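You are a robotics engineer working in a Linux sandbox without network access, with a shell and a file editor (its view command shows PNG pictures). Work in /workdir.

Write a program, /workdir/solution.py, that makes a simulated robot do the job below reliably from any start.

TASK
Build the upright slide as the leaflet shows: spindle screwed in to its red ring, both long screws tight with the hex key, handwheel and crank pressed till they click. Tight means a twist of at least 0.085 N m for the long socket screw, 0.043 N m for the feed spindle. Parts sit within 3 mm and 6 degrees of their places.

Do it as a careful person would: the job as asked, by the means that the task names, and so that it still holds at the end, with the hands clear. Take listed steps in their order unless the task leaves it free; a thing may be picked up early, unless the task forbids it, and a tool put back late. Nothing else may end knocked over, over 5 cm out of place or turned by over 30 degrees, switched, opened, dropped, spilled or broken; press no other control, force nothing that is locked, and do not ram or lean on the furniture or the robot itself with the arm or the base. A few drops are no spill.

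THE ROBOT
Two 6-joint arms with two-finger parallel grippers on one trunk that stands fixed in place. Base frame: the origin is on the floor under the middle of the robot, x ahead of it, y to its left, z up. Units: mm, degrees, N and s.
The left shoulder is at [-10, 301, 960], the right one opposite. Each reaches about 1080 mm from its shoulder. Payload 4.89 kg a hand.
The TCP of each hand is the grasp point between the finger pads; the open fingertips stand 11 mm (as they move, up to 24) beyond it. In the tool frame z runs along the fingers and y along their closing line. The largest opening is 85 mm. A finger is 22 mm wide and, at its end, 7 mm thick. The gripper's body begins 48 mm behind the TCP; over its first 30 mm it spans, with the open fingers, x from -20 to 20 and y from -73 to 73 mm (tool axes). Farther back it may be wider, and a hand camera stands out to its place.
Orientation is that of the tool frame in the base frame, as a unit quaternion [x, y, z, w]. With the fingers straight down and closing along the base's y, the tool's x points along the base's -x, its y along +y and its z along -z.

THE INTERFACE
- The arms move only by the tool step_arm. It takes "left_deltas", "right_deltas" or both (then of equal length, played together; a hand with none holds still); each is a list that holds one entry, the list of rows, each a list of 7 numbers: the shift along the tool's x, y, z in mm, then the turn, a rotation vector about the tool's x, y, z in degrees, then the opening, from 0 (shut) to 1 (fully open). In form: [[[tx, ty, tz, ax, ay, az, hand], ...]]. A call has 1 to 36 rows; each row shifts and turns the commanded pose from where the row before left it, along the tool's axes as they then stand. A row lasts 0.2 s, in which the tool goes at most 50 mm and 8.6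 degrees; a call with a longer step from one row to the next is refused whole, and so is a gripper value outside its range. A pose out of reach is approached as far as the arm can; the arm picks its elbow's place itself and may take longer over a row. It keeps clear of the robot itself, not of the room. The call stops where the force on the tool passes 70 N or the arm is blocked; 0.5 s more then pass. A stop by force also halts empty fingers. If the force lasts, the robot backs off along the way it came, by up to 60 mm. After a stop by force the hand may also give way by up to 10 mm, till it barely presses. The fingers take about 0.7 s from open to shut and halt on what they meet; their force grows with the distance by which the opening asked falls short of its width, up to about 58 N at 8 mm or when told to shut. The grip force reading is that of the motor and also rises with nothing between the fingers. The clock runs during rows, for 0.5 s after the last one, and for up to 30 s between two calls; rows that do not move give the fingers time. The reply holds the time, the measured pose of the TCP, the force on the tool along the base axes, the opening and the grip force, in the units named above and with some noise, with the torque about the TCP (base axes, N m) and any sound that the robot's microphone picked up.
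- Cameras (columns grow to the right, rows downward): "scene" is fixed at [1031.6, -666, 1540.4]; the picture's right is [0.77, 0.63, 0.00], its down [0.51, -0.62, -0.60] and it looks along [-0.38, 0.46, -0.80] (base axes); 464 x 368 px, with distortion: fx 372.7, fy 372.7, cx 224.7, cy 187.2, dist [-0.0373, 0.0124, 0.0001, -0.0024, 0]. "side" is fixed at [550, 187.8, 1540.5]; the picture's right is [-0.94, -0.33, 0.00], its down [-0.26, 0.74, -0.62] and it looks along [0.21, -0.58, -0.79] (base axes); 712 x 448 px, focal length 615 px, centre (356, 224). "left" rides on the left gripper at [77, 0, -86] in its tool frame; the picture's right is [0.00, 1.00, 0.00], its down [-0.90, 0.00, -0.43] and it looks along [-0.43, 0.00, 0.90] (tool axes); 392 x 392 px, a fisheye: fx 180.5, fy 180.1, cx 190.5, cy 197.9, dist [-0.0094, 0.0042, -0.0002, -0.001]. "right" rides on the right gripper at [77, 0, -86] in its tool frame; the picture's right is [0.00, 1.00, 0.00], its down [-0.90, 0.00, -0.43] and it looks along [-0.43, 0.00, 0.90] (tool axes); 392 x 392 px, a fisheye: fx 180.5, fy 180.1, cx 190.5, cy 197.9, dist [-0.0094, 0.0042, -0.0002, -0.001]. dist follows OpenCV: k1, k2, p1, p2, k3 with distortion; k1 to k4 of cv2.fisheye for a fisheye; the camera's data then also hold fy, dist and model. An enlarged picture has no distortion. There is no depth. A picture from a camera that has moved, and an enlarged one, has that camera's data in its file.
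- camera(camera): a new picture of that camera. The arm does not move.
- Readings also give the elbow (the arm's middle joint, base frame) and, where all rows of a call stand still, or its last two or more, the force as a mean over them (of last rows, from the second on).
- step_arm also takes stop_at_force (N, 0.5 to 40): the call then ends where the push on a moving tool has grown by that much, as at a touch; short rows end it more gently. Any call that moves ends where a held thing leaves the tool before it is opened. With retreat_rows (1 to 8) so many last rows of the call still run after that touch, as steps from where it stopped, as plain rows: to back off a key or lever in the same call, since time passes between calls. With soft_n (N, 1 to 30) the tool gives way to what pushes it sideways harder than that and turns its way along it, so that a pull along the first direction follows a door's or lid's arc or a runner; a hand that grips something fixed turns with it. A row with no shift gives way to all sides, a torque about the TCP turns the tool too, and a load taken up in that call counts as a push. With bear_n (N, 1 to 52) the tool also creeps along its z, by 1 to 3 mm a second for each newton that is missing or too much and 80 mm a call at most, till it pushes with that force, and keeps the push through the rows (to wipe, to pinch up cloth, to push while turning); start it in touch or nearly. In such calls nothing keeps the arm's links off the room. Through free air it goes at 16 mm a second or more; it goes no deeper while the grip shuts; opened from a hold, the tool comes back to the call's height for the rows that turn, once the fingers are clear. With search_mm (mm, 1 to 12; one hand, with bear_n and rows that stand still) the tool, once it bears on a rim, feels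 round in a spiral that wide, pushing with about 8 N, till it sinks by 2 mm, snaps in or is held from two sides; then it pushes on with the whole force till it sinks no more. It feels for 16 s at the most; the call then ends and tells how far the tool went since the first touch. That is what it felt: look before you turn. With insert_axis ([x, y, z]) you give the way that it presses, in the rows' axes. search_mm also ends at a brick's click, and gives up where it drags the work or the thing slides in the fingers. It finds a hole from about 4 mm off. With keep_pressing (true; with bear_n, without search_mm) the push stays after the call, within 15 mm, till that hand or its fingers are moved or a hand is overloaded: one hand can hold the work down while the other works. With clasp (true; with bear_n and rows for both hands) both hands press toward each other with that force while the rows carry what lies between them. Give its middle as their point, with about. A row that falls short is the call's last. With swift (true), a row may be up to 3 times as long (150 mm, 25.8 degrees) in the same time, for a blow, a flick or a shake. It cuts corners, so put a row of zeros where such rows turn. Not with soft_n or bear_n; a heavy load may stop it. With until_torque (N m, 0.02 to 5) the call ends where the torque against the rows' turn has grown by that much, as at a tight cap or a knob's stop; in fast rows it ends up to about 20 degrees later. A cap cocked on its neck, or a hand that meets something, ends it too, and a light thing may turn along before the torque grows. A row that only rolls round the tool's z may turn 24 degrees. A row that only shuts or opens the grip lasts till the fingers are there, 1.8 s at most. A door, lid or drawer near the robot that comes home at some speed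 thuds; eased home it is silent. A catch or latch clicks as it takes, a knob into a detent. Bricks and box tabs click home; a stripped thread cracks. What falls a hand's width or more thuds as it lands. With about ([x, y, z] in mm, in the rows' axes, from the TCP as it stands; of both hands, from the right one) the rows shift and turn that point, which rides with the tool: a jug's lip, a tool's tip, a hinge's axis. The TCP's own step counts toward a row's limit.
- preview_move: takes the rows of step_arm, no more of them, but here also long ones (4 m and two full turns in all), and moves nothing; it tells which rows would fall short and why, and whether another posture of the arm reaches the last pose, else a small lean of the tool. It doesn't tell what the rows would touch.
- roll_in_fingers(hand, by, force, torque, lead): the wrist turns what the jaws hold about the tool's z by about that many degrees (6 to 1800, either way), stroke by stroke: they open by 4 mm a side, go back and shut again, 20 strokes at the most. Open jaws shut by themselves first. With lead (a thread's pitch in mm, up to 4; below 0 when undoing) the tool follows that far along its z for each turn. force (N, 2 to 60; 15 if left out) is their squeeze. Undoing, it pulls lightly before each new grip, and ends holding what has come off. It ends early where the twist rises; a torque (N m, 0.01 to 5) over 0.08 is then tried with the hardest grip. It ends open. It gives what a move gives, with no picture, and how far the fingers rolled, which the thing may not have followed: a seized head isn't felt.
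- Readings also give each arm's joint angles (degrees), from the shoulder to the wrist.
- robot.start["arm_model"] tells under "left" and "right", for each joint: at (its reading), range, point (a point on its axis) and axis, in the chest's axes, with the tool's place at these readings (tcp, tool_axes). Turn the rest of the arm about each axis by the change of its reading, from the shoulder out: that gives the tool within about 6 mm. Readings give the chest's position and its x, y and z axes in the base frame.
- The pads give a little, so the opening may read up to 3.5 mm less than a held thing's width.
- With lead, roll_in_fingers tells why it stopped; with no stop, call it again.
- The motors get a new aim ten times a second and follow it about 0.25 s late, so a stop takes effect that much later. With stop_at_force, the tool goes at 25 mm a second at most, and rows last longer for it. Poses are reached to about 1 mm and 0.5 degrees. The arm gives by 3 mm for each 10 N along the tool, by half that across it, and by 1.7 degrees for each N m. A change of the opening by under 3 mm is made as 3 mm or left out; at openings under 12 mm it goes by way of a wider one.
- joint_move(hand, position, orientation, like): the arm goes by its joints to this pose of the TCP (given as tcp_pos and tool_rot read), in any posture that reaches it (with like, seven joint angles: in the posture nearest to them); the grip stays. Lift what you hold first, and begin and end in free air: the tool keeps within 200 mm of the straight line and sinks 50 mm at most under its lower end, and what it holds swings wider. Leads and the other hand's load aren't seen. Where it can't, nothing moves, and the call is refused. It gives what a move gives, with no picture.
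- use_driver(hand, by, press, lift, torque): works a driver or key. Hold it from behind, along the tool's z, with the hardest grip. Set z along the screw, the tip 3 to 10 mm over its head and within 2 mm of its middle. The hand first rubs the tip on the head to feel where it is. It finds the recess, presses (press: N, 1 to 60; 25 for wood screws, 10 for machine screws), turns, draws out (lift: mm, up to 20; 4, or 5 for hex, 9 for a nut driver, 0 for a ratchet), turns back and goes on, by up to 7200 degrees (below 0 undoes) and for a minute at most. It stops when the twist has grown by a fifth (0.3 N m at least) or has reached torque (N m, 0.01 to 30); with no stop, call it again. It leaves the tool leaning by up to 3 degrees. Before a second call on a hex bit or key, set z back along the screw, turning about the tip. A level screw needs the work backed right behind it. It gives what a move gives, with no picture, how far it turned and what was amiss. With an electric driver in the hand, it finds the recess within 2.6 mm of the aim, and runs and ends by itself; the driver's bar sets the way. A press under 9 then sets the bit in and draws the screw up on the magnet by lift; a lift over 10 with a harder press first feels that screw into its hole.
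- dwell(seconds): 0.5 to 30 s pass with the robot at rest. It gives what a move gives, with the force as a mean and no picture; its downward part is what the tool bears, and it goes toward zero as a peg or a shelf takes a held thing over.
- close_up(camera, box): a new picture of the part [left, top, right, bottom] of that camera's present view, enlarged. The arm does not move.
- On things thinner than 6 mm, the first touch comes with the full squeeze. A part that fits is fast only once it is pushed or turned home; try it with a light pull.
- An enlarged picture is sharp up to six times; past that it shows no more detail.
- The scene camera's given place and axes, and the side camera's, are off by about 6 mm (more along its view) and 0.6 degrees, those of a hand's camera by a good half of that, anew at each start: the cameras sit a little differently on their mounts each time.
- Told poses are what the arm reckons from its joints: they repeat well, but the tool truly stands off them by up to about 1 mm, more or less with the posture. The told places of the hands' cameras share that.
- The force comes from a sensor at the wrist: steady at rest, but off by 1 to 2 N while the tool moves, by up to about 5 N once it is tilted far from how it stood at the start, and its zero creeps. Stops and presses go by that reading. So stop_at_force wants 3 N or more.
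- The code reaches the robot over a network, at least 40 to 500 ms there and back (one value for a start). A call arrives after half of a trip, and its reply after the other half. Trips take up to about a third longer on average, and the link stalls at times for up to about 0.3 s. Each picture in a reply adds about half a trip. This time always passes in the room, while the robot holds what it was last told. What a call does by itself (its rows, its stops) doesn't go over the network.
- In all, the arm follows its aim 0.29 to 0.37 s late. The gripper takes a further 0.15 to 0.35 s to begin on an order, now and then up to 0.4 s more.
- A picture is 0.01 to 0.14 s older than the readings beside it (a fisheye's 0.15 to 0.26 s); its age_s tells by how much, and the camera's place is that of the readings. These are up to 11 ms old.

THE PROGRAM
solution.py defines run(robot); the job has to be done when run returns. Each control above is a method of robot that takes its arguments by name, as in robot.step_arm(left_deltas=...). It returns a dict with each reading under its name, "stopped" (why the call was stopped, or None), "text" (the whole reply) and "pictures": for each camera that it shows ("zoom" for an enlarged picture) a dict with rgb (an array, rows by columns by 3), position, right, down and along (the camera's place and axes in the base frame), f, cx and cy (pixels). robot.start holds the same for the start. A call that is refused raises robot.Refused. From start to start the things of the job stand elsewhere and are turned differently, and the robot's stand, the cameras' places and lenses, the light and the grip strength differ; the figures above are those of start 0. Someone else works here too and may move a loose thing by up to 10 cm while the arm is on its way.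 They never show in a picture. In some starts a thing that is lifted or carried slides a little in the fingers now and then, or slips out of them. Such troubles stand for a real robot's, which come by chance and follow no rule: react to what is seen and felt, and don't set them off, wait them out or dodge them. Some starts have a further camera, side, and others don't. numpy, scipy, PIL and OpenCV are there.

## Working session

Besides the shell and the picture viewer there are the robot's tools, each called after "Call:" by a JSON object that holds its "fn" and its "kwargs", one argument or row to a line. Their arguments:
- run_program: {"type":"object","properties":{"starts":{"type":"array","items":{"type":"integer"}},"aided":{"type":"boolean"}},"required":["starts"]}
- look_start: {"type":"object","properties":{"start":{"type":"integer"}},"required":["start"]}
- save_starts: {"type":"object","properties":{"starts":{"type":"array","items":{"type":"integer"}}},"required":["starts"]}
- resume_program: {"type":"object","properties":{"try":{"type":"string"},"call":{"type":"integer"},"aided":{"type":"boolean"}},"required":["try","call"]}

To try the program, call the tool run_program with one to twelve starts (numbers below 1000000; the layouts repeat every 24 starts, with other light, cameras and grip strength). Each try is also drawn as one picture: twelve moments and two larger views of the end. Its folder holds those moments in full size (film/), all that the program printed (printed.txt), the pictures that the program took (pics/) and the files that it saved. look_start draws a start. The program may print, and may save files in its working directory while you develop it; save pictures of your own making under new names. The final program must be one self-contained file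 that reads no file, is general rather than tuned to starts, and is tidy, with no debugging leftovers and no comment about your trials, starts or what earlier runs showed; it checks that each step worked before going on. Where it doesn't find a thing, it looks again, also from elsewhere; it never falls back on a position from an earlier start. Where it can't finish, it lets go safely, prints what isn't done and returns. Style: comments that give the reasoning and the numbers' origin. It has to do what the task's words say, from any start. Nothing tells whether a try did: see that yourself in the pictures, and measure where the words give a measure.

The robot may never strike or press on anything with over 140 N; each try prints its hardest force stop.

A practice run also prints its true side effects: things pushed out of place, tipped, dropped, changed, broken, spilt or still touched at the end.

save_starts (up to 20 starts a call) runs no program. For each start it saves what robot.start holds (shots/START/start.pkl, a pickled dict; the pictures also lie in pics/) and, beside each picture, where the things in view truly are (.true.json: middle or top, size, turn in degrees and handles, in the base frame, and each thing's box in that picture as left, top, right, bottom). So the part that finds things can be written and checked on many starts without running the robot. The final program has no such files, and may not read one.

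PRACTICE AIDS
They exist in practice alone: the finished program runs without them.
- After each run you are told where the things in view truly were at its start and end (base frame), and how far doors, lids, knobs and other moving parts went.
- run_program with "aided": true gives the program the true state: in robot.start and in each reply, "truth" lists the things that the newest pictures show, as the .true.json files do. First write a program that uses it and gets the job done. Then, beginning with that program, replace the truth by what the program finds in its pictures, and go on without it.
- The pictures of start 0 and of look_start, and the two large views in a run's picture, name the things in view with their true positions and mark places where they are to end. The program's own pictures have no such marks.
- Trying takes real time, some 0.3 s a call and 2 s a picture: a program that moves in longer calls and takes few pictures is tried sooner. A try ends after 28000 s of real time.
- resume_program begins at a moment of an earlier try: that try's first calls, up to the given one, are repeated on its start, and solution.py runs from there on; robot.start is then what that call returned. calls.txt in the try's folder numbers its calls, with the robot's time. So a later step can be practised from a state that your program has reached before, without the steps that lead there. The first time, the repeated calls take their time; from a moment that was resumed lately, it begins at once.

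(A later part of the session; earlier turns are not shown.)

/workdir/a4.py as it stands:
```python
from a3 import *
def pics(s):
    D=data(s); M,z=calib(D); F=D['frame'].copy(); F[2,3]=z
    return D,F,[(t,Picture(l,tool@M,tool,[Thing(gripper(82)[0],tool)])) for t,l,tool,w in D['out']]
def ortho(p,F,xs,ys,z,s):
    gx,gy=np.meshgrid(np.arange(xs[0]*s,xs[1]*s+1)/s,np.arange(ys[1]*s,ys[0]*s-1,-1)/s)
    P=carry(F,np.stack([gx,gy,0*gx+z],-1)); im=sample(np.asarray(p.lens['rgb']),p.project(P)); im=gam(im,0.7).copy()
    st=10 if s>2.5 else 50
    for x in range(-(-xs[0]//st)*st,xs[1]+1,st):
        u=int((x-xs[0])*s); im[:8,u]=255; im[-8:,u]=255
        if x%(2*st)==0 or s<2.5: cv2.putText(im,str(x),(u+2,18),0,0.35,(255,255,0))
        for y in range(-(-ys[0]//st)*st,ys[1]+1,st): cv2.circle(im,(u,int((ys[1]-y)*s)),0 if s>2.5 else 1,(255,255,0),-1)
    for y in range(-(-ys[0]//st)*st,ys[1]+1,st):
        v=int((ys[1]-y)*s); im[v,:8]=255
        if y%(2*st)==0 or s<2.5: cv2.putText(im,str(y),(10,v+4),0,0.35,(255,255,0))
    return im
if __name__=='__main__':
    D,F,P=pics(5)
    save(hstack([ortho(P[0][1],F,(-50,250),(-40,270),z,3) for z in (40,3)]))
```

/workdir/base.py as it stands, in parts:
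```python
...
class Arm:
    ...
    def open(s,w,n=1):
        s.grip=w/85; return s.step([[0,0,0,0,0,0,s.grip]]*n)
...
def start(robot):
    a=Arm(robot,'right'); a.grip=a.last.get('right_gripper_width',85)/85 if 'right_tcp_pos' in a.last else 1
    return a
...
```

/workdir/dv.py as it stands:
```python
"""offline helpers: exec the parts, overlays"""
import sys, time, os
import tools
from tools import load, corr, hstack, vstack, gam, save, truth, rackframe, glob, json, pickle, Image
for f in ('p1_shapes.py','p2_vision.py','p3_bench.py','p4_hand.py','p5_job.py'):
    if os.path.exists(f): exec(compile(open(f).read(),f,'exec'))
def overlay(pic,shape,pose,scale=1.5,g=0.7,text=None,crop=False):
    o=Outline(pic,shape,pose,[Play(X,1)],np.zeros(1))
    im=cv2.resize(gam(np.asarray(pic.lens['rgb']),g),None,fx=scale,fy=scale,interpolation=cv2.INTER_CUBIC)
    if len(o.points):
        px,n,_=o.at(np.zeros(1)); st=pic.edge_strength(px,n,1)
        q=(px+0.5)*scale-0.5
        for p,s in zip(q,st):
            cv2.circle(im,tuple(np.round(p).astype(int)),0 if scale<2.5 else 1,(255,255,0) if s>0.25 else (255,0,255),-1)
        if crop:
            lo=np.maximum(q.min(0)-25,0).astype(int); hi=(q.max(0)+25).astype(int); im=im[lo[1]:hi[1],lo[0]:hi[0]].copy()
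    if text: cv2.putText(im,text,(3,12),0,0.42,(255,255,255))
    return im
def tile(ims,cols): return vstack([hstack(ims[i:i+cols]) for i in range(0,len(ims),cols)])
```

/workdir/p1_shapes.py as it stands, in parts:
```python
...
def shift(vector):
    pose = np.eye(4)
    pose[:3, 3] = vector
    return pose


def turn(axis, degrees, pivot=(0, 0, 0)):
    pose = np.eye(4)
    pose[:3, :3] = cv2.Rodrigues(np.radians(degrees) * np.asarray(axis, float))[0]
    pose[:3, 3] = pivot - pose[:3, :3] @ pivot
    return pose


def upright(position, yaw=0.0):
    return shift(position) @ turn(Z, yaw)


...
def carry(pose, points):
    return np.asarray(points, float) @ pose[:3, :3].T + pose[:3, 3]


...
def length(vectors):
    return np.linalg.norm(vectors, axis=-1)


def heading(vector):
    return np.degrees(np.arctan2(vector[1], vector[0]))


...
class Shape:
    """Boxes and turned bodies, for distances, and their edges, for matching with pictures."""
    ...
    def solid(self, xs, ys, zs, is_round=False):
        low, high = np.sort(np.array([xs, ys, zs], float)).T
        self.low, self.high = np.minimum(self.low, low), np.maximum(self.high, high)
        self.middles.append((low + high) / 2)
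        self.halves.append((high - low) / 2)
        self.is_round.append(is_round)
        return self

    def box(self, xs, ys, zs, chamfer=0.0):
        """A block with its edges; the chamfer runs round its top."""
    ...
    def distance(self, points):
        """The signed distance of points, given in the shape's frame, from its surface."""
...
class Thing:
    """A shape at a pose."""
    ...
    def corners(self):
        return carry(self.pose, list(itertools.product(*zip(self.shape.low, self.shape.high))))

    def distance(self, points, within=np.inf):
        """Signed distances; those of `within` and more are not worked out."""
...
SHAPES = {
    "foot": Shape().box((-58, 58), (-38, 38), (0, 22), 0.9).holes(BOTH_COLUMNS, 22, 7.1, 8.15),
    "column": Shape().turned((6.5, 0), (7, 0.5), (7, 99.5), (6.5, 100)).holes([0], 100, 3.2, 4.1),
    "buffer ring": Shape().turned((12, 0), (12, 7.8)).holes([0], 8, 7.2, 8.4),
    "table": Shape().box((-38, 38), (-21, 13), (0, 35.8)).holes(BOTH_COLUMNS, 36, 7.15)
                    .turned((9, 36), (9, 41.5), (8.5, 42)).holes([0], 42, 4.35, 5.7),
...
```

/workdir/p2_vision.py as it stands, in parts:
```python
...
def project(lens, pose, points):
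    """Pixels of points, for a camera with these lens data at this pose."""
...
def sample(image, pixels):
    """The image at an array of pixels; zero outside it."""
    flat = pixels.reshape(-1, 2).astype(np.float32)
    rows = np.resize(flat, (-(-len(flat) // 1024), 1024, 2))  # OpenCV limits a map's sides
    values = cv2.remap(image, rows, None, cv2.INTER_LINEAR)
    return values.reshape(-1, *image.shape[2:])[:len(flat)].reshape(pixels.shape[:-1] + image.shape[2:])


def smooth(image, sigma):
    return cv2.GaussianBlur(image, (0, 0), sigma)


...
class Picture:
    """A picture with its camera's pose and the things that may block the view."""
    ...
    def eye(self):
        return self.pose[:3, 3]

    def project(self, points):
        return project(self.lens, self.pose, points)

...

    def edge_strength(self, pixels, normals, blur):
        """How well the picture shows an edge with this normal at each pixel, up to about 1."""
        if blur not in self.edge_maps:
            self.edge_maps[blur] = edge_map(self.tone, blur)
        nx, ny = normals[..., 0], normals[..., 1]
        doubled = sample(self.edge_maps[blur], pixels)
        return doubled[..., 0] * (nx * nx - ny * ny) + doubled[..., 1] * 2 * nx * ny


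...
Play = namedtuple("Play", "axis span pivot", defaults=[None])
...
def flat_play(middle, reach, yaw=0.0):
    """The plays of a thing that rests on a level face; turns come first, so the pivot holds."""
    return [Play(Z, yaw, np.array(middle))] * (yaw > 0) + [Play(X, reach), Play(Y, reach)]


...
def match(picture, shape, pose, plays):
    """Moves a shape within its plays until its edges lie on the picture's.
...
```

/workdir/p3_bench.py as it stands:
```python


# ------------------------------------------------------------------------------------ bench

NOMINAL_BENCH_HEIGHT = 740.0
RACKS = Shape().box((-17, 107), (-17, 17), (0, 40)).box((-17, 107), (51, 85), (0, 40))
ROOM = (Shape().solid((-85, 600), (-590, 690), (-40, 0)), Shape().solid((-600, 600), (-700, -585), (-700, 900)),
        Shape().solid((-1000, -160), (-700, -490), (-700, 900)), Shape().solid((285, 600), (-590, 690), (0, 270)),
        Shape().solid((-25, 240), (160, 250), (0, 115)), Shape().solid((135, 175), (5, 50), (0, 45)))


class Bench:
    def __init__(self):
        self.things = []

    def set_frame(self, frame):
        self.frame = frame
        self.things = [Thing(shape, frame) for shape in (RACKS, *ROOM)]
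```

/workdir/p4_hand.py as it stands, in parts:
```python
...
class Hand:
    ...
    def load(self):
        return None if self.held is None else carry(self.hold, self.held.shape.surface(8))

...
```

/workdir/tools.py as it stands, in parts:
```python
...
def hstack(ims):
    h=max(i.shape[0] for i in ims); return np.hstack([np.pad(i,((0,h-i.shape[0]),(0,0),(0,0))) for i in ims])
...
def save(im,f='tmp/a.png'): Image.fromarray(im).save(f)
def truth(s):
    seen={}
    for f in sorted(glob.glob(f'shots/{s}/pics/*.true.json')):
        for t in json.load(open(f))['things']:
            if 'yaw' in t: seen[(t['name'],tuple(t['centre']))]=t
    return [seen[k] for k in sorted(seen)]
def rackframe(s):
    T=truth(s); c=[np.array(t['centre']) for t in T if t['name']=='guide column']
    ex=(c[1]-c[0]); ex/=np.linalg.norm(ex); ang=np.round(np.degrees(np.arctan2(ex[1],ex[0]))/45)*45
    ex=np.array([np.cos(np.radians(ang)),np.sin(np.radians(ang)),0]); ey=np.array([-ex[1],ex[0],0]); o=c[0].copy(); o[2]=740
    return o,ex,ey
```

```bash
cd /workdir && cat > a6.py <<'EOF'
from a4 import *
np.set_printoptions(precision=2,suppress=True,linewidth=200)
SPOT={'foot':[(0,0),(40,25),(-40,-25),(0,25),(0,-25)],'table':[(13,-14),(-13,-14),(33,-14),(-33,-14),(13,9),(-13,9)],'head plate':[(12,0),(-12,0),(0,11),(0,-11),(32,0),(-32,0)],'collar':[(9,0),(-9,0),(0,9),(0,-9)],
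'handwheel':[(0,15),(0,-15),(-15,0),(-10,10)],'buffer ring':[(10.2,0),(-10.2,0),(0,10.2),(0,-10.2)],'thrust ring':[(8,0),(-8,0),(0,8),(0,-8)]}
rows={}
for s in (0,5,10,18,20,21):
    D,F,P=pics(s)
    for t,p in P:
        if isinstance(t,str) or t[0] not in SPOT: continue
        k,tr=t; c=np.array([*tr['centre'][:2],F[2,3]])
        pose=upright(c,tr['yaw']+(180 if k=='foot' else 0))
        if k=='table': pose=pose@shift([0,4,0])
        m=match(p,SHAPES[k],pose,flat_play(c,6,0 if k in('collar','buffer ring','thrust ring') else 5)+[Play(Z,4)])
        ch=np.dstack([p.tone[...,1]-p.tone[...,0],p.tone[...,1]-p.tone[...,2],p.tone[...,1]])
        g=ch[ch[...,0]>0.22]; b=np.median(g,0)
        h=SHAPES[k].high[2]-(6 if k=='table' else 0)
        col=np.median(sample(smooth(ch,2),p.project(carry(m.pose,[(x,y,h) for x,y in SPOT[k]]))),0)
        rows.setdefault(k,[]).append(f'{s:2d} q{m.quality:.2f} {m.amounts} bench {b} abs {col} rel {col-b}')
for k in rows: print(k); print('\n'.join(rows[k]))
EOF
python3 a6.py
```

```text
collar
 0 q0.97 [ 0.    0.76 -0.39] bench [0.43 0.13 4.52] abs [ 0.04 -0.01  5.07] rel [-0.4  -0.14  0.54]
 5 q0.94 [-0.39 -0.15  0.04] bench [0.39 0.21 4.2 ] abs [0.02 0.07 4.83] rel [-0.37 -0.14  0.62]
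10 q0.94 [-0.54  1.08 -0.32] bench [0.35 0.24 4.37] abs [-0.02  0.09  5.02] rel [-0.37 -0.15  0.65]
18 q0.95 [ 0.29 -0.42  0.28] bench [0.38 0.23 4.34] abs [-0.   0.1  4.9] rel [-0.39 -0.12  0.55]
20 q0.94 [ 0.76 -0.08 -0.11] bench [0.34 0.25 4.19] abs [-0.04  0.11  4.84] rel [-0.37 -0.13  0.65]
21 q0.97 [ 0.35 -0.41 -1.15] bench [0.36 0.2  3.58] abs [0.02 0.05 4.85] rel [-0.34 -0.15  1.27]
head plate
 0 q0.97 [-0.11  0.11 -0.17 -0.89] bench [0.4  0.13 4.53] abs [ 0.05 -0.07  4.07] rel [-0.35 -0.2  -0.47]
 5 q0.96 [ 0.69  0.17 -0.02  0.84] bench [0.4  0.2  4.28] abs [ 0.04 -0.    3.8 ] rel [-0.36 -0.2  -0.48]
10 q0.97 [ 0.52 -0.36  0.75  0.42] bench [0.37 0.24 4.41] abs [-0.    0.04  3.93] rel [-0.37 -0.21 -0.48]
18 q0.89 [ 0.27 -0.69 -0.21 -0.03] bench [0.39 0.23 4.26] abs [0.02 0.04 3.66] rel [-0.37 -0.19 -0.6 ]
20 q0.96 [-0.12  0.23  0.6   0.18] bench [0.35 0.24 4.37] abs [-0.02  0.05  3.78] rel [-0.37 -0.2  -0.59]
21 q0.96 [ 0.31 -0.14 -0.06  0.4 ] bench [0.41 0.2  4.47] abs [0.05 0.   3.95] rel [-0.36 -0.2  -0.51]
buffer ring
 0 q0.97 [-0.33  0.01  0.6 ] bench [0.39 0.14 4.45] abs [-1.45 -0.08  3.43] rel [-1.84 -0.22 -1.02]
 0 q0.97 [-0.37  0.04 -0.1 ] bench [0.41 0.14 4.36] abs [-1.48 -0.08  3.25] rel [-1.89 -0.23 -1.11]
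 5 q0.98 [-0.65 -0.18  0.1 ] bench [0.4  0.19 4.3 ] abs [-1.52 -0.03  3.31] rel [-1.92 -0.23 -0.99]
 5 q0.98 [-0.68 -0.09 -0.14] bench [0.4  0.2  4.19] abs [-1.48 -0.    3.13] rel [-1.88 -0.2  -1.06]
10 q0.98 [0.2  0.35 0.57] bench [0.35 0.24 4.49] abs [-1.54  0.02  3.45] rel [-1.89 -0.22 -1.04]
10 q0.99 [0.48 0.63 0.36] bench [0.35 0.24 4.49] abs [-1.53  0.05  3.4 ] rel [-1.88 -0.19 -1.09]
18 q0.98 [-0.25 -0.65  0.67] bench [0.41 0.25 4.03] abs [-1.52  0.05  3.06] rel [-1.93 -0.2  -0.97]
18 q0.96 [-0.81 -0.43  0.22] bench [0.41 0.24 4.25] abs [-1.49  0.06  3.21] rel [-1.89 -0.18 -1.04]
20 q1.00 [0.9  0.24 0.3 ] bench [0.33 0.24 4.41] abs [-1.43  0.05  3.35] rel [-1.76 -0.19 -1.06]
20 q0.96 [ 0.17 -0.36 -0.03] bench [0.34 0.25 4.32] abs [-1.51  0.07  3.2 ] rel [-1.85 -0.18 -1.11]
21 q0.98 [ 0.4  -0.4   0.15] bench [0.41 0.21 4.39] abs [-1.43  0.    3.44] rel [-1.83 -0.21 -0.95]
21 q0.98 [ 0.29 -0.63  0.25] bench [0.4  0.21 4.58] abs [-1.44  0.01  3.52] rel [-1.84 -0.19 -1.06]
foot
 0 q1.00 [-0.38 -1.01  0.06  1.  ] bench [0.39 0.14 4.38] abs [ 0.27 -0.2   4.29] rel [-0.12 -0.34 -0.09]
 5 q0.97 [ 0.29 -0.24  0.83  1.76] bench [0.39 0.2  4.16] abs [ 0.26 -0.14  4.13] rel [-0.13 -0.34 -0.03]
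10 q0.99 [ 0.36 -0.59  1.35  1.21] bench [0.35 0.23 4.5 ] abs [ 0.22 -0.11  4.4 ] rel [-0.13 -0.34 -0.1 ]
18 q0.98 [ 0.5  -0.51  0.09  1.71] bench [0.38 0.23 4.23] abs [ 0.25 -0.12  4.22] rel [-0.13 -0.35 -0.02]
20 q0.99 [0.36 0.42 0.51 1.44] bench [0.33 0.24 4.36] abs [ 0.2  -0.1   4.27] rel [-0.13 -0.34 -0.09]
21 q0.99 [-0.07 -0.26 -0.53  0.72] bench [0.4  0.19 4.43] abs [ 0.27 -0.13  4.25] rel [-0.13 -0.32 -0.18]
handwheel
 0 q0.99 [-0.07 -0.18  0.38  0.53] bench [0.42 0.13 4.52] abs [ 0.06 -0.03  4.83] rel [-0.36 -0.16  0.31]
 5 q0.99 [-0.12 -0.06  0.78  0.7 ] bench [0.42 0.2  4.29] abs [0.04 0.04 4.67] rel [-0.38 -0.16  0.38]
10 q0.98 [-0.13  0.15  1.    0.33] bench [0.37 0.24 4.43] abs [0.01 0.08 4.83] rel [-0.36 -0.16  0.4 ]
18 q0.98 [ 0.   -0.68  0.37  1.01] bench [0.39 0.24 4.19] abs [0.02 0.09 4.56] rel [-0.37 -0.15  0.37]
20 q0.99 [-0.07  0.33 -0.05  0.6 ] bench [0.34 0.25 4.23] abs [-0.02  0.08  4.72] rel [-0.36 -0.16  0.49]
21 q1.00 [-0.25  0.17 -0.63 -0.06] bench [0.41 0.2  4.51] abs [0.06 0.03 4.91] rel [-0.35 -0.17  0.4 ]
table
 0 q0.96 [ 0.47 -0.47  0.11  0.39] bench [0.41 0.13 4.56] abs [ 0.03 -0.01  5.25] rel [-0.37 -0.14  0.69]
 5 q0.96 [-0.26 -0.11  0.09  0.43] bench [0.41 0.2  4.11] abs [0.02 0.06 4.77] rel [-0.4  -0.14  0.66]
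10 q0.23 [-0.18  0.53 -5.54  0.38] bench [0.37 0.24 4.39] abs [0.34 0.24 4.46] rel [-0.02 -0.    0.07]
18 q0.99 [ 0.46  0.32 -0.67  0.31] bench [0.39 0.23 4.36] abs [0.   0.08 5.05] rel [-0.39 -0.15  0.69]
20 q0.97 [0.47 0.07 0.27 0.41] bench [0.34 0.25 4.3 ] abs [-0.04  0.11  4.88] rel [-0.38 -0.13  0.57]
21 q0.98 [-0.04  0.75 -0.49 -0.04] bench [0.42 0.21 4.3 ] abs [0.03 0.08 4.91] rel [-0.38 -0.14  0.61]
thrust ring
 0 q0.99 [-0.7   0.21  0.51] bench [0.4  0.13 4.5 ] abs [-0.1   0.51  4.58] rel [-0.5   0.37  0.08]
 5 q0.98 [-0.28 -0.23  0.3 ] bench [0.44 0.22 4.14] abs [-0.12  0.61  4.56] rel [-0.56  0.39  0.41]
10 q0.96 [-0.23  0.57  0.83] bench [0.36 0.24 4.48] abs [-0.15  0.62  4.57] rel [-0.51  0.38  0.09]
18 q0.96 [-0.41 -0.74  0.76] bench [0.39 0.23 4.26] abs [-0.13  0.63  4.48] rel [-0.51  0.39  0.22]
20 q1.00 [ 0.14  0.43 -0.08] bench [0.36 0.25 4.44] abs [-0.18  0.63  4.67] rel [-0.53  0.39  0.23]
21 q0.97 [ 0.78 -0.5   0.47] bench [0.42 0.21 4.33] abs [-0.09  0.6   4.53] rel [-0.51  0.4   0.2 ]
```

```bash
cd /workdir && cat > a7.py <<'EOF'
from dv import *
names={'slide foot':'foot','red buffer ring':'buffer ring','slide table':'table','thrust ring':'thrust ring','head plate':'head plate','graduated collar':'collar','slide handwheel':'handwheel','crank handle':'crank'}
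R={}
im=np.zeros((500,1400,3),np.uint8)
for s in range(24):
    o,ex,ey=rackframe(s)
    for t in truth(s):
        d=np.array(t['centre'])-o; p=(d@ex,d@ey)
        if t['name'] in names: R.setdefault(t['name'],[]).append(p)
        cv2.circle(im,(int(750-p[1]),int(380-p[0])),3,(255,255,0) if t['name']=='slide foot' else (0,255,0) if t['name'] in names else (255,80,80),-1)
for k,v in R.items(): v=np.array(v); print(k,len(v),v.min(0).round(),v.max(0).round())
save(im)
EOF
python3 a7.py
```

```text
crank handle 24 [ -72. -209.] [242. 137.]
graduated collar 24 [ -78. -418.] [260.  33.]
head plate 24 [ -32. -420.] [ 217. -123.]
red buffer ring 48 [ -65. -352.] [264. 143.]
slide foot 24 [  -1. -389.] [195. -76.]
slide handwheel 24 [ -41. -397.] [222. -59.]
slide table 24 [ -55. -258.] [230. 127.]
thrust ring 24 [ -62. -352.] [269. 134.]
```

View /workdir/tmp/a.png

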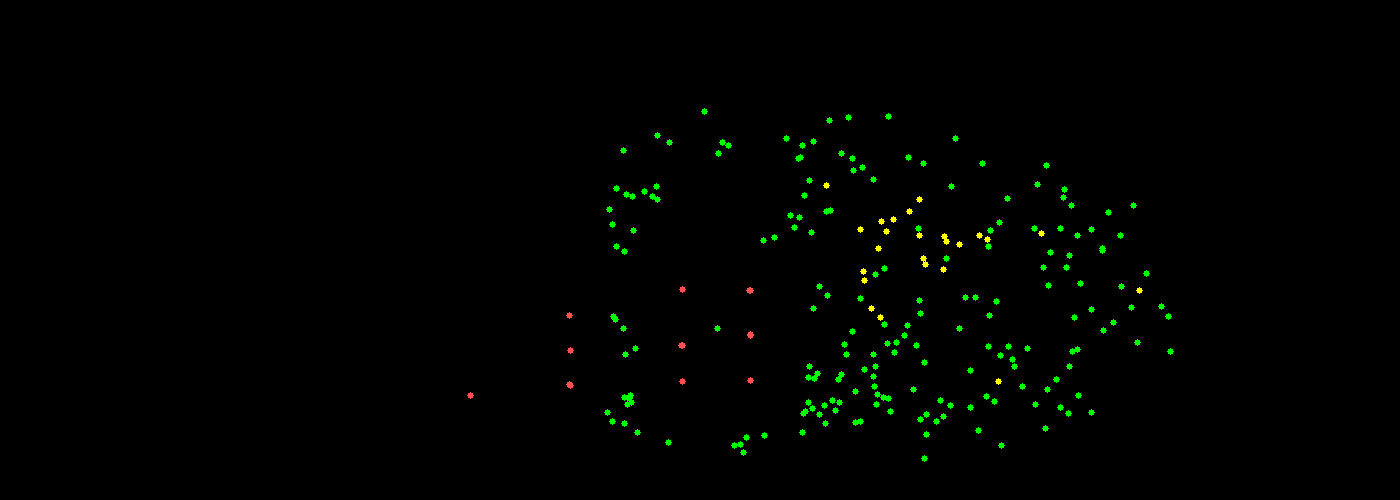

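```bash
cd /workdir && cat base.py | sed -n 1,140p; cat > a8.py <<'EOF'
from a4 import *
np.set_printoptions(precision=2,suppress=True,linewidth=200)
def cols(p):
    c=smooth(p.tone,0.7)@np.float32([[-1,0,0],[1,1,1],[0,-1,0]]); m=(c[...,0]>0.27)&(c[...,1]>0.04); return c-np.median(c[m],0),m.mean()
for s in range(0,24,3):
    st=pickle.load(open(f'shots/{s}/start.pkl','rb')); o,ex,ey=rackframe(s)
    for n,d in st['pictures'].items():
        p=Picture(d); c,m=cols(p)
        P=np.array([o+x*ex+y*ey+36*Z for x in (-10,20,65,100) for y in (-10,10,58,78)])
        print(s,n,round(m,2),np.median(sample(c,p.project(P)),0),end=' | ')
    print()
for s in (0,5,10,18):
    D,F,P=pics(s)
    for t,p in P:
        if not isinstance(t,str) and t[0] in('crank','key','screw','spindle'):
            c,m=cols(p); print(s,t[0],np.median(sample(c,p.project(np.array([*t[1]['centre'][:2],t[1]['foot_top_z'][1]])+np.random.uniform(-3,3,(50,3))*[1,1,0])),0))
EOF
python3 a8.py
```

```text
import numpy as np, cv2, pickle
from scipy.spatial.transform import Rotation as Rot
def down(yaw=0.0, pitch=0.0):
    return Rot.from_euler('z',yaw,degrees=True).as_matrix() @ Rot.from_euler('y',180-pitch,degrees=True).as_matrix()
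class Arm:
    def __init__(s, robot, hand):
        s.r=robot; s.h=hand; s.last=robot.start; s.grip=1.0; s.sync()
    def sync(s): s.p=s.pos(); s.R=s.rot()
    def pos(s): return np.array(s.last[s.h+'_tcp_pos'],float)
    def rot(s): return Rot.from_quat(s.last[s.h+'_tool_rot']).as_matrix()
    def show(s,t=''):
        r=s.last;h=s.h; R=s.rot()
        print(t,r['time'],r[h+'_tcp_pos'],'z',np.round(np.degrees(R[:2,2]),2),'yaw',round(np.degrees(np.arctan2(-R[1,0],-R[0,0])),1),'F',r.get(h+'_mean force',r[h+'_ft_force']),'T',r[h+'_torque'],'w',r[h+'_gripper_width'],r[h+'_grasp_force'],(r['stopped'] or '')[:22],*[l for l in r['text'].split('\n') if not l.startswith(('left','right','time','chest','stopped'))])
    def rows(s,p0,R0,p1,R1,mm=45,deg=8):
        rv=Rot.from_matrix(R0.T@R1).as_rotvec()
        n=int(max(1,np.ceil(np.linalg.norm(p1-p0)/mm),np.ceil(np.degrees(np.linalg.norm(rv))/deg)))
        out=[];R=R0
        for i in range(n):
            out.append([*map(float,R.T@(p1-p0)/n),*map(float,np.degrees(rv/n)),float(s.grip)])
            R=R@Rot.from_rotvec(rv/n).as_matrix()
        return out
    def step(s,rows,**kw):
        s.last=s.r.step_arm(**{s.h+'_deltas':[rows]},**kw); return s.last
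    def goto(s,p,R=None,mm=45,deg=8,rest=0,**kw):
        R=s.R if R is None else R; p=np.array(p,float); p0=s.p
        rows=s.rows(s.p,s.R,p,R,mm,deg)+[[0,0,0,0,0,0,s.grip]]*rest
        for i in range(0,len(rows),36):
            s.step(rows[i:i+36],**kw)
            if s.last['stopped']:
                d=(p-p0)/max(1e-9,np.linalg.norm(p-p0)); s.p=p0+d*((s.pos()-p0)@d)
                if np.linalg.norm(s.p-s.pos())>2 or np.abs(s.rot()-s.R).max()>0.02: s.sync()
                return s.last
        s.p,s.R=p,R
        return s.last
    def by(s,dx,dy,dz,**kw): return s.goto(s.p+[dx,dy,dz],**kw)
    def open(s,w,n=1):
        s.grip=w/85; return s.step([[0,0,0,0,0,0,s.grip]]*n)
    def wait(s,n=2): return s.step([[0,0,0,0,0,0,s.grip]]*n)
    def cam(s):
        R=s.rot(); z=np.array([-0.4285,0,0.9035]); x=np.array([0,1.,0]); y=np.cross(z,x)
        return dict(position=s.pos()+R@CAM,right=R@x,down=R@y,along=R@z,f=180.5,fy=180.1,cx=190.5,cy=197.9,model='fisheye',dist=[-0.0094,0.0042,-0.0002,-0.001])
    def zoom(s,P,px=66):
        u,v=project(s.cam(),P)
        u=int(round(np.clip(u-px/2,0,392-px))); v=int(round(np.clip(v-px/2,0,392-px)))
        return s.r.close_up(camera=s.h,box=[u,v,u+px,v+px])['pictures']['zoom']
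def project(c,P):
    P=np.asarray(P,float)-c['position']
    x,y,z=P@c['right'],P@c['down'],P@c['along']
    m=c.get('model')
    if m=='fisheye':
        r=np.hypot(x,y)+1e-9; t=np.arctan2(r,z); k=c['dist']
        td=t*(1+k[0]*t**2+k[1]*t**4+k[2]*t**6+k[3]*t**8)
        a,b=td*x/r,td*y/r
    else:
        z=np.where(z>1e-6,z,1e-6)
        a,b=x/z,y/z
        if m=='radial':
            k1,k2,p1,p2,k3=c['dist']; r2=a*a+b*b; s=1+k1*r2+k2*r2**2+k3*r2**3
            a,b=a*s+2*p1*a*b+p2*(r2+2*a*a), b*s+p1*(r2+2*b*b)+2*p2*a*b
    return np.stack([c['f']*a+c['cx'],c.get('fy',c['f'])*b+c['cy']],-1)
def fzoom(robot,cam,P,px=80):
    c=robot.start['pictures'].get(cam) or robot.camera(camera=cam)['pictures'][cam]
    u,v=project(c,P); h,w=c['rgb'].shape[:2]; py=px*h/w
    u=int(np.clip(u-px/2,0,w-px)); v=int(np.clip(v-py/2,0,h-py))
    return robot.close_up(camera=cam,box=[u,v,int(u+px),int(v+py)])['pictures']['zoom']
CAM=np.array([77,0,-86.]); CAMZ=np.array([-0.43,0,0.903])
def aim(a,target,dist,yaw=0,pitch=-25.4,px=65):
    R=down(yaw,pitch)
    a.goto(np.array(target,float)-R@(CAM+dist*CAMZ),R,rest=1)
    return a.zoom(target,px)
def tr(robot,names,cam='side'):
    r=robot.camera(camera=cam)
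    for t in r.get('truth') or []:
        if any(n in t['name'] for n in names): print('   ',t['name'],t.get('centre'),t.get('yaw'),t.get('tilt'),t.get('foot_top_z'))
F=np.array([836,-300,762.]); FY=58; U=np.array([np.cos(np.radians(FY)),np.sin(np.radians(FY)),0])
def fine(a,p,R=None,**kw):
    a.goto(p,R,rest=1,**kw); e=np.array(p)-a.pos(); eR=Rot.from_matrix(a.rot().T@a.R).as_rotvec()
    if np.linalg.norm(e)>0.6 or np.linalg.norm(eR)>0.01:
        RR=a.R; a.sync(); a.goto(p,RR,rest=1)
def pick(a,p,yaw,w,z0=950,pitch=0,sq=0):
    a.grip=w/85
    a.goto([a.p[0],a.p[1],max(z0,a.p[2])]); a.goto([p[0],p[1],z0],down(yaw,pitch)); fine(a,np.array(p)+[0,0,25]); a.goto(p,mm=10,stop_at_force=8); a.show('at')
    a.open(sq); a.wait(2); a.show('grip')
def start(robot):
    a=Arm(robot,'right'); a.grip=a.last.get('right_gripper_width',85)/85 if 'right_tcp_pos' in a.last else 1
    return a
def txt(r): print('   >>',r['stopped'],'|',*[l for l in r['text'].split('\n') if not l.startswith(('left','right_','time','chest','stopped'))])
def begin(robot):
    r=robot.dwell(seconds=0.5); robot.start.update({k:v for k,v in r.items() if k!='pictures'})
    return Arm(robot,'right')
def peck(a,p0,R,depth,ok,offs,f=5):
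    for d in offs:
        fine(a,np.array(p0)+[*d,0],R)
        a.goto(a.p-[0,0,depth],mm=3,stop_at_force=f); a.show('   peck %s'%(d,))
        if a.pos()[2]<ok: return True
        a.goto([a.p[0],a.p[1],p0[2]])
    return False
RING=[(0,0),(-1,0),(0,-1),(1,0),(0,1),(-1,-1),(1,-1),(1,1),(-1,1),(-2,0),(0,-2),(2,0),(0,2)]
0 scene 0.26 [-0.42 -0.   -0.42] | 0 right 0.12 [-0.5   0.03 -0.28] | 0 left 0.14 [-0.6   0.09 -0.44] | 0 side 0.24 [-0.75  0.11 -0.37] | 
3 scene 0.16 [-0.74  0.05 -0.45] | 3 right 0.09 [-0.46 -0.05 -0.31] | 3 left 0.14 [-0.7   0.12 -0.53] | 3 side 0.06 [-0.66  0.14 -0.58] | 
6 scene 0.27 [-0.52  0.05 -0.3 ] | 6 right 0.06 [-0.39 -0.15 -0.71] | 6 left 0.11 [-0.71  0.1  -0.49] | 6 side 0.24 [-0.69  0.02 -0.45] | 
9 scene 0.27 [-0.82  0.14 -0.35] | 9 right 0.08 [-0.38 -0.07 -0.52] | 9 left 0.09 [-0.46  0.   -0.51] | 9 side 0.12 [-0.62  0.06 -0.43] | 
12 scene 0.23 [-0.75  0.12 -0.62] | 12 right 0.1 [-0.38 -0.04 -0.47] | 12 left 0.08 [-0.64  0.02 -0.52] | 12 side 0.22 [-0.66  0.   -0.21] | 
15 scene 0.27 [-0.58  0.05 -0.32] | 15 right 0.07 [-0.4  -0.13 -0.71] | 15 left 0.09 [-0.53  0.05 -0.48] | 15 side 0.23 [-0.74  0.08 -0.43] | 
18 scene 0.2 [-0.74  0.11 -0.44] | 18 right 0.06 [-0.39 -0.17 -0.57] | 18 left 0.11 [-0.58  0.07 -0.57] | 18 side 0.13 [-0.81  0.16 -0.53] | 
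21 scene 0.18 [-0.77  0.12 -0.34] | 21 right 0.07 [-0.6   0.03 -0.39] | 21 left 0.11 [-0.59  0.07 -0.47] | 21 side 0.25 [-0.67  0.02 -0.32] | 
0 crank [-0.37 -0.16 -1.16]
0 spindle [-0.38 -0.12  0.72]
0 screw [-0.38 -0.11 -0.75]
0 screw [-0.38 -0.11 -0.86]
5 crank [-0.4  -0.15 -1.26]
5 spindle [-0.39 -0.11  0.68]
5 screw [-0.42 -0.09 -1.18]
5 screw [-0.43 -0.08 -1.22]
10 key [-0.14 -0.57 -0.4 ]
10 crank [-0.4  -0.16 -1.51]
10 spindle [-0.37 -0.12  0.61]
10 screw [-0.41 -0.1  -1.03]
10 screw [-0.4  -0.09 -0.98]
18 crank [-0.4  -0.17 -1.  ]
18 spindle [-0.39 -0.11  0.6 ]
18 screw [-0.39 -0.09 -1.07]
18 screw [-0.39 -0.11 -0.69]
```

```bash
cd /workdir && cat > a9.py <<'EOF'
from a4 import *
for s in range(24):
    o,ex,ey=rackframe(s)
    for t in truth(s):
        if 'leaf' in t['name']:
            d=np.array(t['centre'])-o; print(s,round(d@ex),round(d@ey),round(t['yaw']-heading(ex)),{k:v for k,v in t.items() if k not in('name','centre','yaw','box')})
ims=[]
for s in (5,18):
    D,F,P=pics(s)
    ims.append(ortho(P[2][1],F,(-150,550),(-620,400),0,0.8)); 
    ims.append(ortho(P[3][1],F,(-150,550),(-620,400),0,0.8)); 
save(hstack(ims))
EOF
python3 a9.py
```

```text
(no output)
```

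View /workdir/tmp/a.png

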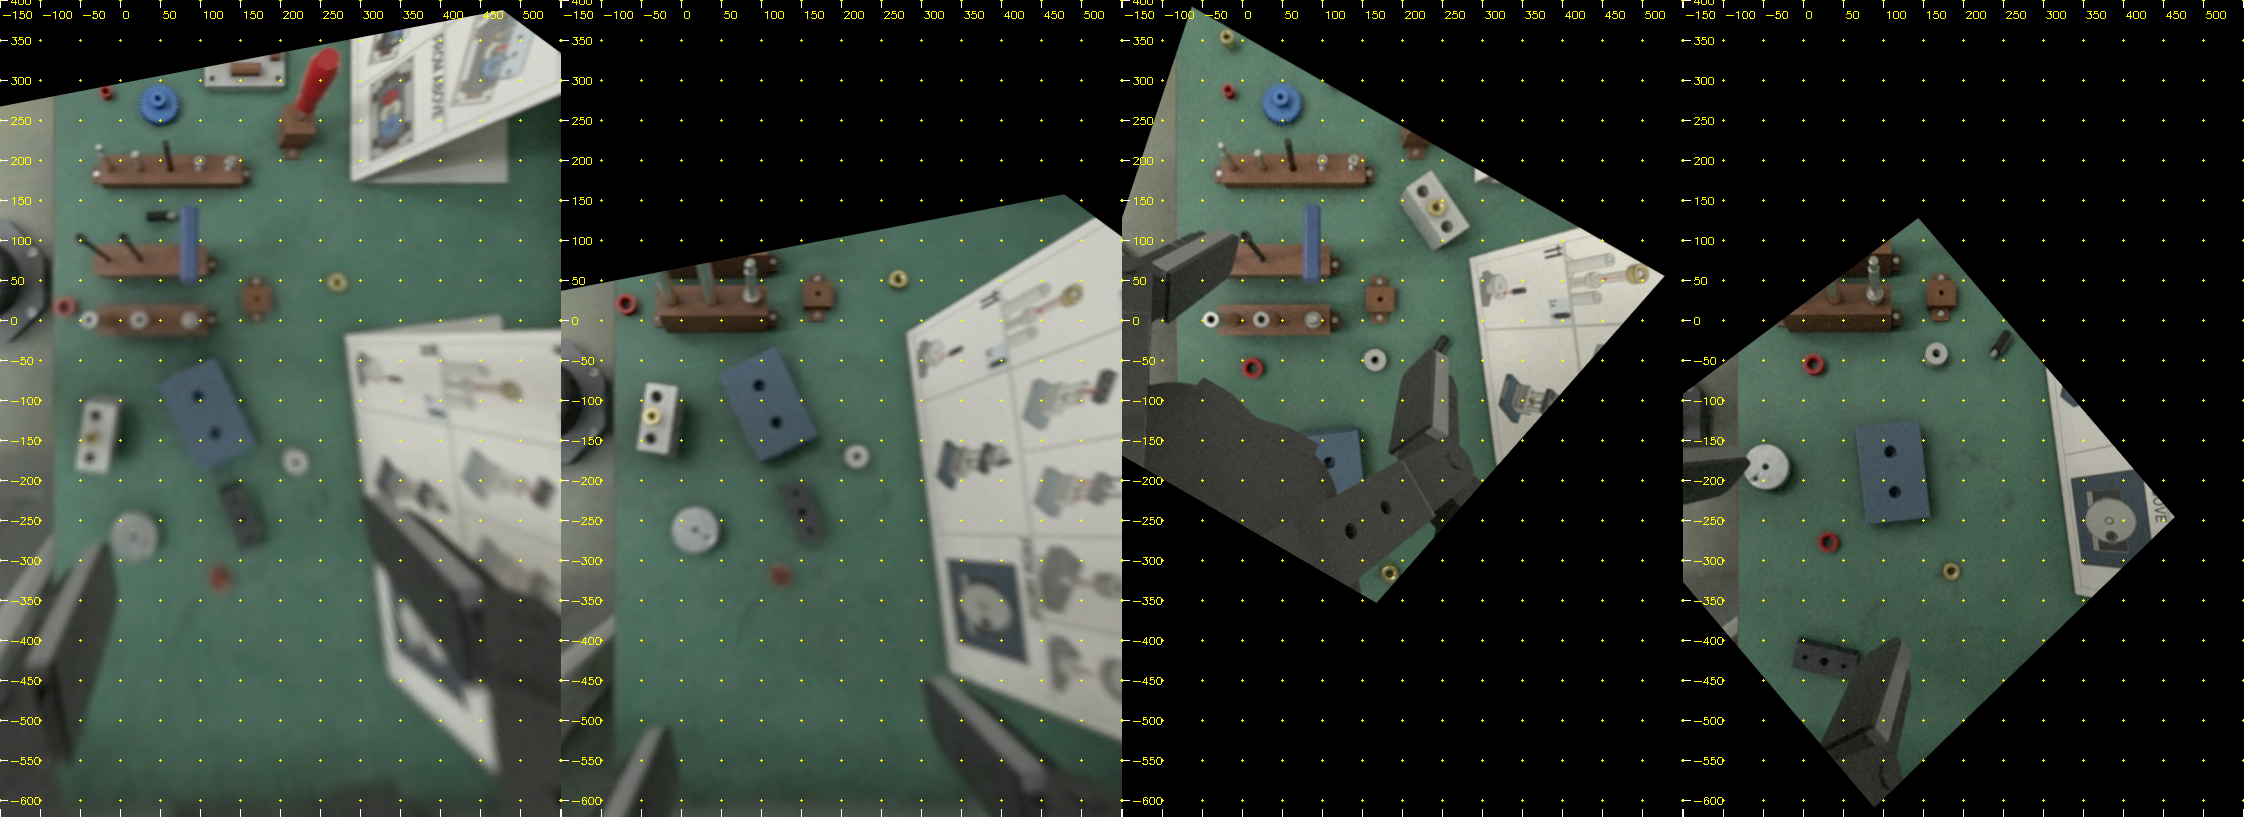

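```bash
cd /workdir && python3 - <<'EOF'
s=open('p2_vision.py').read()
s=s.replace('''    def edge_strength(self, pixels, normals, blur):''','''    @functools.cached_property
    def colours(self):
        """Log ratios green/red and green/blue and log brightness, all relative to the green mat.

        Set against the mat, they depend neither on the light nor on the camera's colour cast.
        """
        colours = smooth(self.tone, 0.8) @ np.float32([[-1, 0, 0], [1, 1, 1], [0, -1, 0]])
        mat = (colours[..., 0] > 0.27) & (colours[..., 1] > 0.04)
        return colours - (np.median(colours[mat], 0) if mat.any() else np.float32([0.4, 0.2, 4.3]))

    def likeness(self, colour, points):
        """How nearly each point shows this colour, from 0 to 1; 0 outside the picture."""
        mean, spread = np.float32(colour)
        image = np.exp(-(((self.colours - mean) / spread) ** 2).sum(-1) / 2)
        return sample(np.minimum(1.5 * image, 1), self.project(points))

    def edge_strength(self, pixels, normals, blur):''')
s+='''

def footprints(evidence, grid, shape, rest, yaws, count):
    """The poses at which a shape's footprint is best filled with evidence and set off from its
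    surroundings, each with a score of up to 1.

    `evidence` runs from -1 to 1 over a regular `grid` of points, whose columns follow the base's
    x and whose rows its y.  `rest` sets the shape down on z = 0, about the origin.
    """
    cell = grid[0, 1, 0] - grid[0, 0, 0]
    thing = Thing(shape, rest)
    half = int(length(thing.corners()[:, :2]).max() / cell) + 4
    steps = np.arange(-half, half + 1) * cell
    heights = np.linspace(0, thing.corners()[:, 2].max(), 7)
    gap = thing.distance(np.stack(np.meshgrid(steps, steps, heights), -1), 4 * cell).min(-1)
    inside, around = gap < 0, (gap > cell / 2) & (gap < 3.5 * cell)
    template = np.float32(inside / inside.sum() - around / around.sum()) / 2
    scores = []
    for yaw in yaws:
        turned = cv2.warpAffine(template, cv2.getRotationMatrix2D((half, half), -yaw, 1), template.shape)
        scores.append(cv2.filter2D(np.float32(evidence), -1, turned, borderType=cv2.BORDER_CONSTANT))
    best, which = np.max(scores, 0), np.argmax(scores, 0)
    peaks = np.argwhere(best == ndimage.maximum_filter(best, half))
    peaks = sorted(map(tuple, peaks), key=lambda peak: -best[peak])[:count]
    return [(best[peak], upright(grid[peak], yaws[which[peak]]) @ rest) for peak in peaks]


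def level_grid(middle, reach, cell):
    steps = np.arange(-reach, reach, cell)
    return np.stack(np.meshgrid(steps, steps, [0.0]), -1)[:, :, 0] + middle
'''
open('p2_vision.py','w').write(s)
EOF
cat > p3_bench.py <<'EOF'


# ------------------------------------------------------------------------------------ bench

# Colours as Picture.colours gives them: the mean and the spread seen across pictures.
MAT = ((0, 0, 0), (0.1, 0.1, 0.8))
WOOD = ((-0.8, 0.14, -0.4), (0.25, 0.15, 0.5))
WHITE = ((-0.38, -0.14, 0.7), (0.12, 0.1, 0.5))
BLACK = ((-0.39, -0.13, -1.0), (0.14, 0.12, 0.5))
STEEL = ((-0.33, -0.12, 0.3), (0.15, 0.12, 0.9))
COLOURS = {
    "foot": ((-0.13, -0.34, -0.1), (0.1, 0.1, 0.5)),
    "buffer ring": ((-1.7, -0.2, -1.0), (0.5, 0.2, 0.6)),
    "thrust ring": ((-0.52, 0.39, 0.25), (0.15, 0.18, 0.6)),
    "head plate": ((-0.36, -0.2, -0.5), (0.12, 0.1, 0.35)),
    "key": ((-0.14, -0.55, -0.3), (0.15, 0.2, 0.6)),
    "table": WHITE, "collar": WHITE, "handwheel": WHITE,
    "crank": BLACK, "screw": BLACK, "column": STEEL, "spindle": STEEL,
}

# The bench's frame lies on the mat under the first column, with x along the racks, away from
# the robot.  The racks are bolted down, so once they are found, so are the bench's edges and
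# all else that is fixed to it.  The sizes were measured in the hand camera's pictures.
NOMINAL_BENCH_HEIGHT = 740.0
RACKS = Shape().box((-18, 108), (-17, 17), (0, 36)).box((-18, 108), (51, 85), (0, 36))
WOODWORK = (Shape().solid((-18, 108), (-17, 17), (0, 36)).solid((-18, 108), (51, 85), (0, 36))
            .solid((-22, 152), (163, 197), (0, 22)).solid((197, 231), (213, 247), (0, 32))
            .solid((153, 187), (10, 40), (0, 12)))
RACK_HOLES = (("column", 0, 0), ("column", 45, 0), ("spindle", 90, 0),
              ("screw", 0, 68), ("screw", 36, 68), ("key", 91, 68))
RACK_FLOOR = 4.0  # the holes end this far above the mat
LOOSE_PARTS = ("foot", "table", "handwheel", "head plate", "collar", "crank", "thrust ring",
               "buffer ring", "buffer ring")
MAT_LOW, MAT_HIGH = np.array([-85, -590]), np.array([280, 160])  # the part of it that is free
FIXTURES = (
    (Shape().solid((-85, 600), (-590, 690), (-40, 0)), np.eye(4)),  # bench top
    (WOODWORK, np.eye(4)),
    (Shape().solid((-30, 120), (-10, 10), (0, 6)).solid((-30, 120), (58, 78), (0, 6))
     .solid((-34, 164), (170, 190), (0, 6)).solid((160, 180), (-3, 53), (0, 6))
     .solid((204, 224), (200, 260), (0, 6)), np.eye(4)),  # bolted tabs
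    (Shape().solid((-15, 145), (172, 188), (0, 75)).solid((198, 230), (214, 246), (0, 150))
     .solid((-85, 280), (245, 690), (0, 60)), np.eye(4)),  # the other kit and its screwdriver
    (Shape().solid((0, 200), (-480, 690), (0, 340)), shift(280 * X) @ turn(Y, 28)),  # leaflets
    (Shape().solid((-600, 600), (-700, -585), (-700, 900)), np.eye(4)),  # wall
    (Shape().solid((-1000, -160), (-700, -490), (-700, 900)), np.eye(4)),  # door
)


def rack_guesses(pictures):
    """Frames at which wood on green, summed over the pictures, is laid out like the racks."""
    grid = level_grid([700, 0, NOMINAL_BENCH_HEIGHT + 25], 900, 5)
    evidence = np.mean([picture.likeness(WOOD, grid) - picture.likeness(MAT, grid)
                        for picture in pictures], 0)
    rest = shift([-100, -110, 0])
    found = footprints(evidence, grid, WOODWORK, rest, range(-90, 91, 3), 3)
    return [(score, shift(-25 * Z) @ pose) for score, pose in found]
EOF
cat > a10.py <<'EOF'
from dv import *
np.set_printoptions(precision=1,suppress=True)
for s in range(24):
    st=pickle.load(open(f'shots/{s}/start.pkl','rb')); o,ex,ey=rackframe(s); out=[]
    for use in (('scene','side','left','right'),('scene','left','right')):
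        t=time.time(); g=rack_guesses([Picture(d) for n,d in st['pictures'].items() if n in use])
        out.append(f"{g[0][0]:.2f} {g[1][0]:.2f} {g[0][1][:3,3]-o} {heading(g[0][1][:3,0])-heading(ex):.0f}")
    print(s,len(st['pictures']),*out,round(time.time()-t,1),sep=' | ')
EOF
python3 a10.py
```

```text
0 | 4 | 0.36 0.11 [-5.  0.  0.] 0 | 0.35 0.14 [0. 0. 0.] 0 | 0.4
1 | 4 | 0.30 0.13 [-5.  0.  0.] 0 | 0.29 0.12 [0. 0. 0.] 0 | 0.4
2 | 4 | 0.33 0.14 [-10.   5.   0.] 0 | 0.31 0.17 [-15.   5.   0.] 0 | 0.4
3 | 4 | 0.31 0.11 [-10.   0.   0.] 0 | 0.39 0.14 [-15.   0.   0.] 0 | 0.4
4 | 4 | 0.41 0.19 [-15.   0.   0.] 0 | 0.42 0.15 [-15.   0.   0.] 0 | 0.4
5 | 4 | 0.33 0.16 [0. 0. 0.] 0 | 0.32 0.17 [-20.   0.   0.] 0 | 0.4
6 | 4 | 0.33 0.11 [-5.  0.  0.] 0 | 0.27 0.10 [-9.1 -0.1  0. ] 3 | 0.4
7 | 4 | 0.37 0.15 [-5.  0.  0.] 0 | 0.31 0.13 [-5.  0.  0.] 0 | 0.4
8 | 4 | 0.40 0.15 [-5.  5.  0.] 0 | 0.39 0.16 [-20.   0.   0.] 0 | 0.4
9 | 4 | 0.32 0.15 [-10.   0.   0.] 0 | 0.33 0.16 [-5.  0.  0.] 0 | 0.4
10 | 4 | 0.46 0.14 [-0.9 -9.5  0. ] 0 | 0.41 0.14 [-0.9 -9.5  0. ] 0 | 0.4
11 | 4 | 0.31 0.11 [-15.   5.   0.] 0 | 0.32 0.13 [-10.   0.   0.] 0 | 0.4
12 | 4 | 0.37 0.14 [5. 0. 0.] 0 | 0.34 0.14 [10.  0.  0.] 0 | 0.4
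13 | 4 | 0.36 0.14 [-10.   0.   0.] 0 | 0.39 0.14 [-10.   0.   0.] 0 | 0.4
14 | 4 | 0.38 0.11 [0. 0. 0.] 0 | 0.33 0.11 [-10.   0.   0.] 0 | 0.4
15 | 4 | 0.36 0.16 [0. 0. 0.] 0 | 0.32 0.15 [-10.   5.   0.] 0 | 0.4
16 | 4 | 0.47 0.18 [-5.  0.  0.] 0 | 0.40 0.15 [0. 0. 0.] 0 | 0.4
17 | 4 | 0.42 0.17 [-5.  0.  0.] 0 | 0.42 0.18 [0. 0. 0.] 0 | 0.4
18 | 4 | 0.28 0.15 [-10.   0.   0.] 0 | 0.26 0.13 [-10.   0.   0.] 0 | 0.4
19 | 4 | 0.31 0.12 [-10.   0.   0.] 0 | 0.31 0.12 [-10.   0.   0.] 0 | 0.4
20 | 4 | 0.35 0.12 [-5.9  0.5  0. ] 0 | 0.38 0.13 [-5.9  0.5  0. ] 0 | 0.4
21 | 4 | 0.44 0.16 [-5.  5.  0.] 0 | 0.43 0.16 [-10.   5.   0.] 0 | 0.4
22 | 4 | 0.41 0.13 [-5.  0.  0.] 0 | 0.44 0.15 [-10.   0.   0.] 0 | 0.4
23 | 4 | 0.33 0.13 [-5.  5.  0.] 0 | 0.35 0.12 [-5.  0.  0.] 0 | 0.4
```

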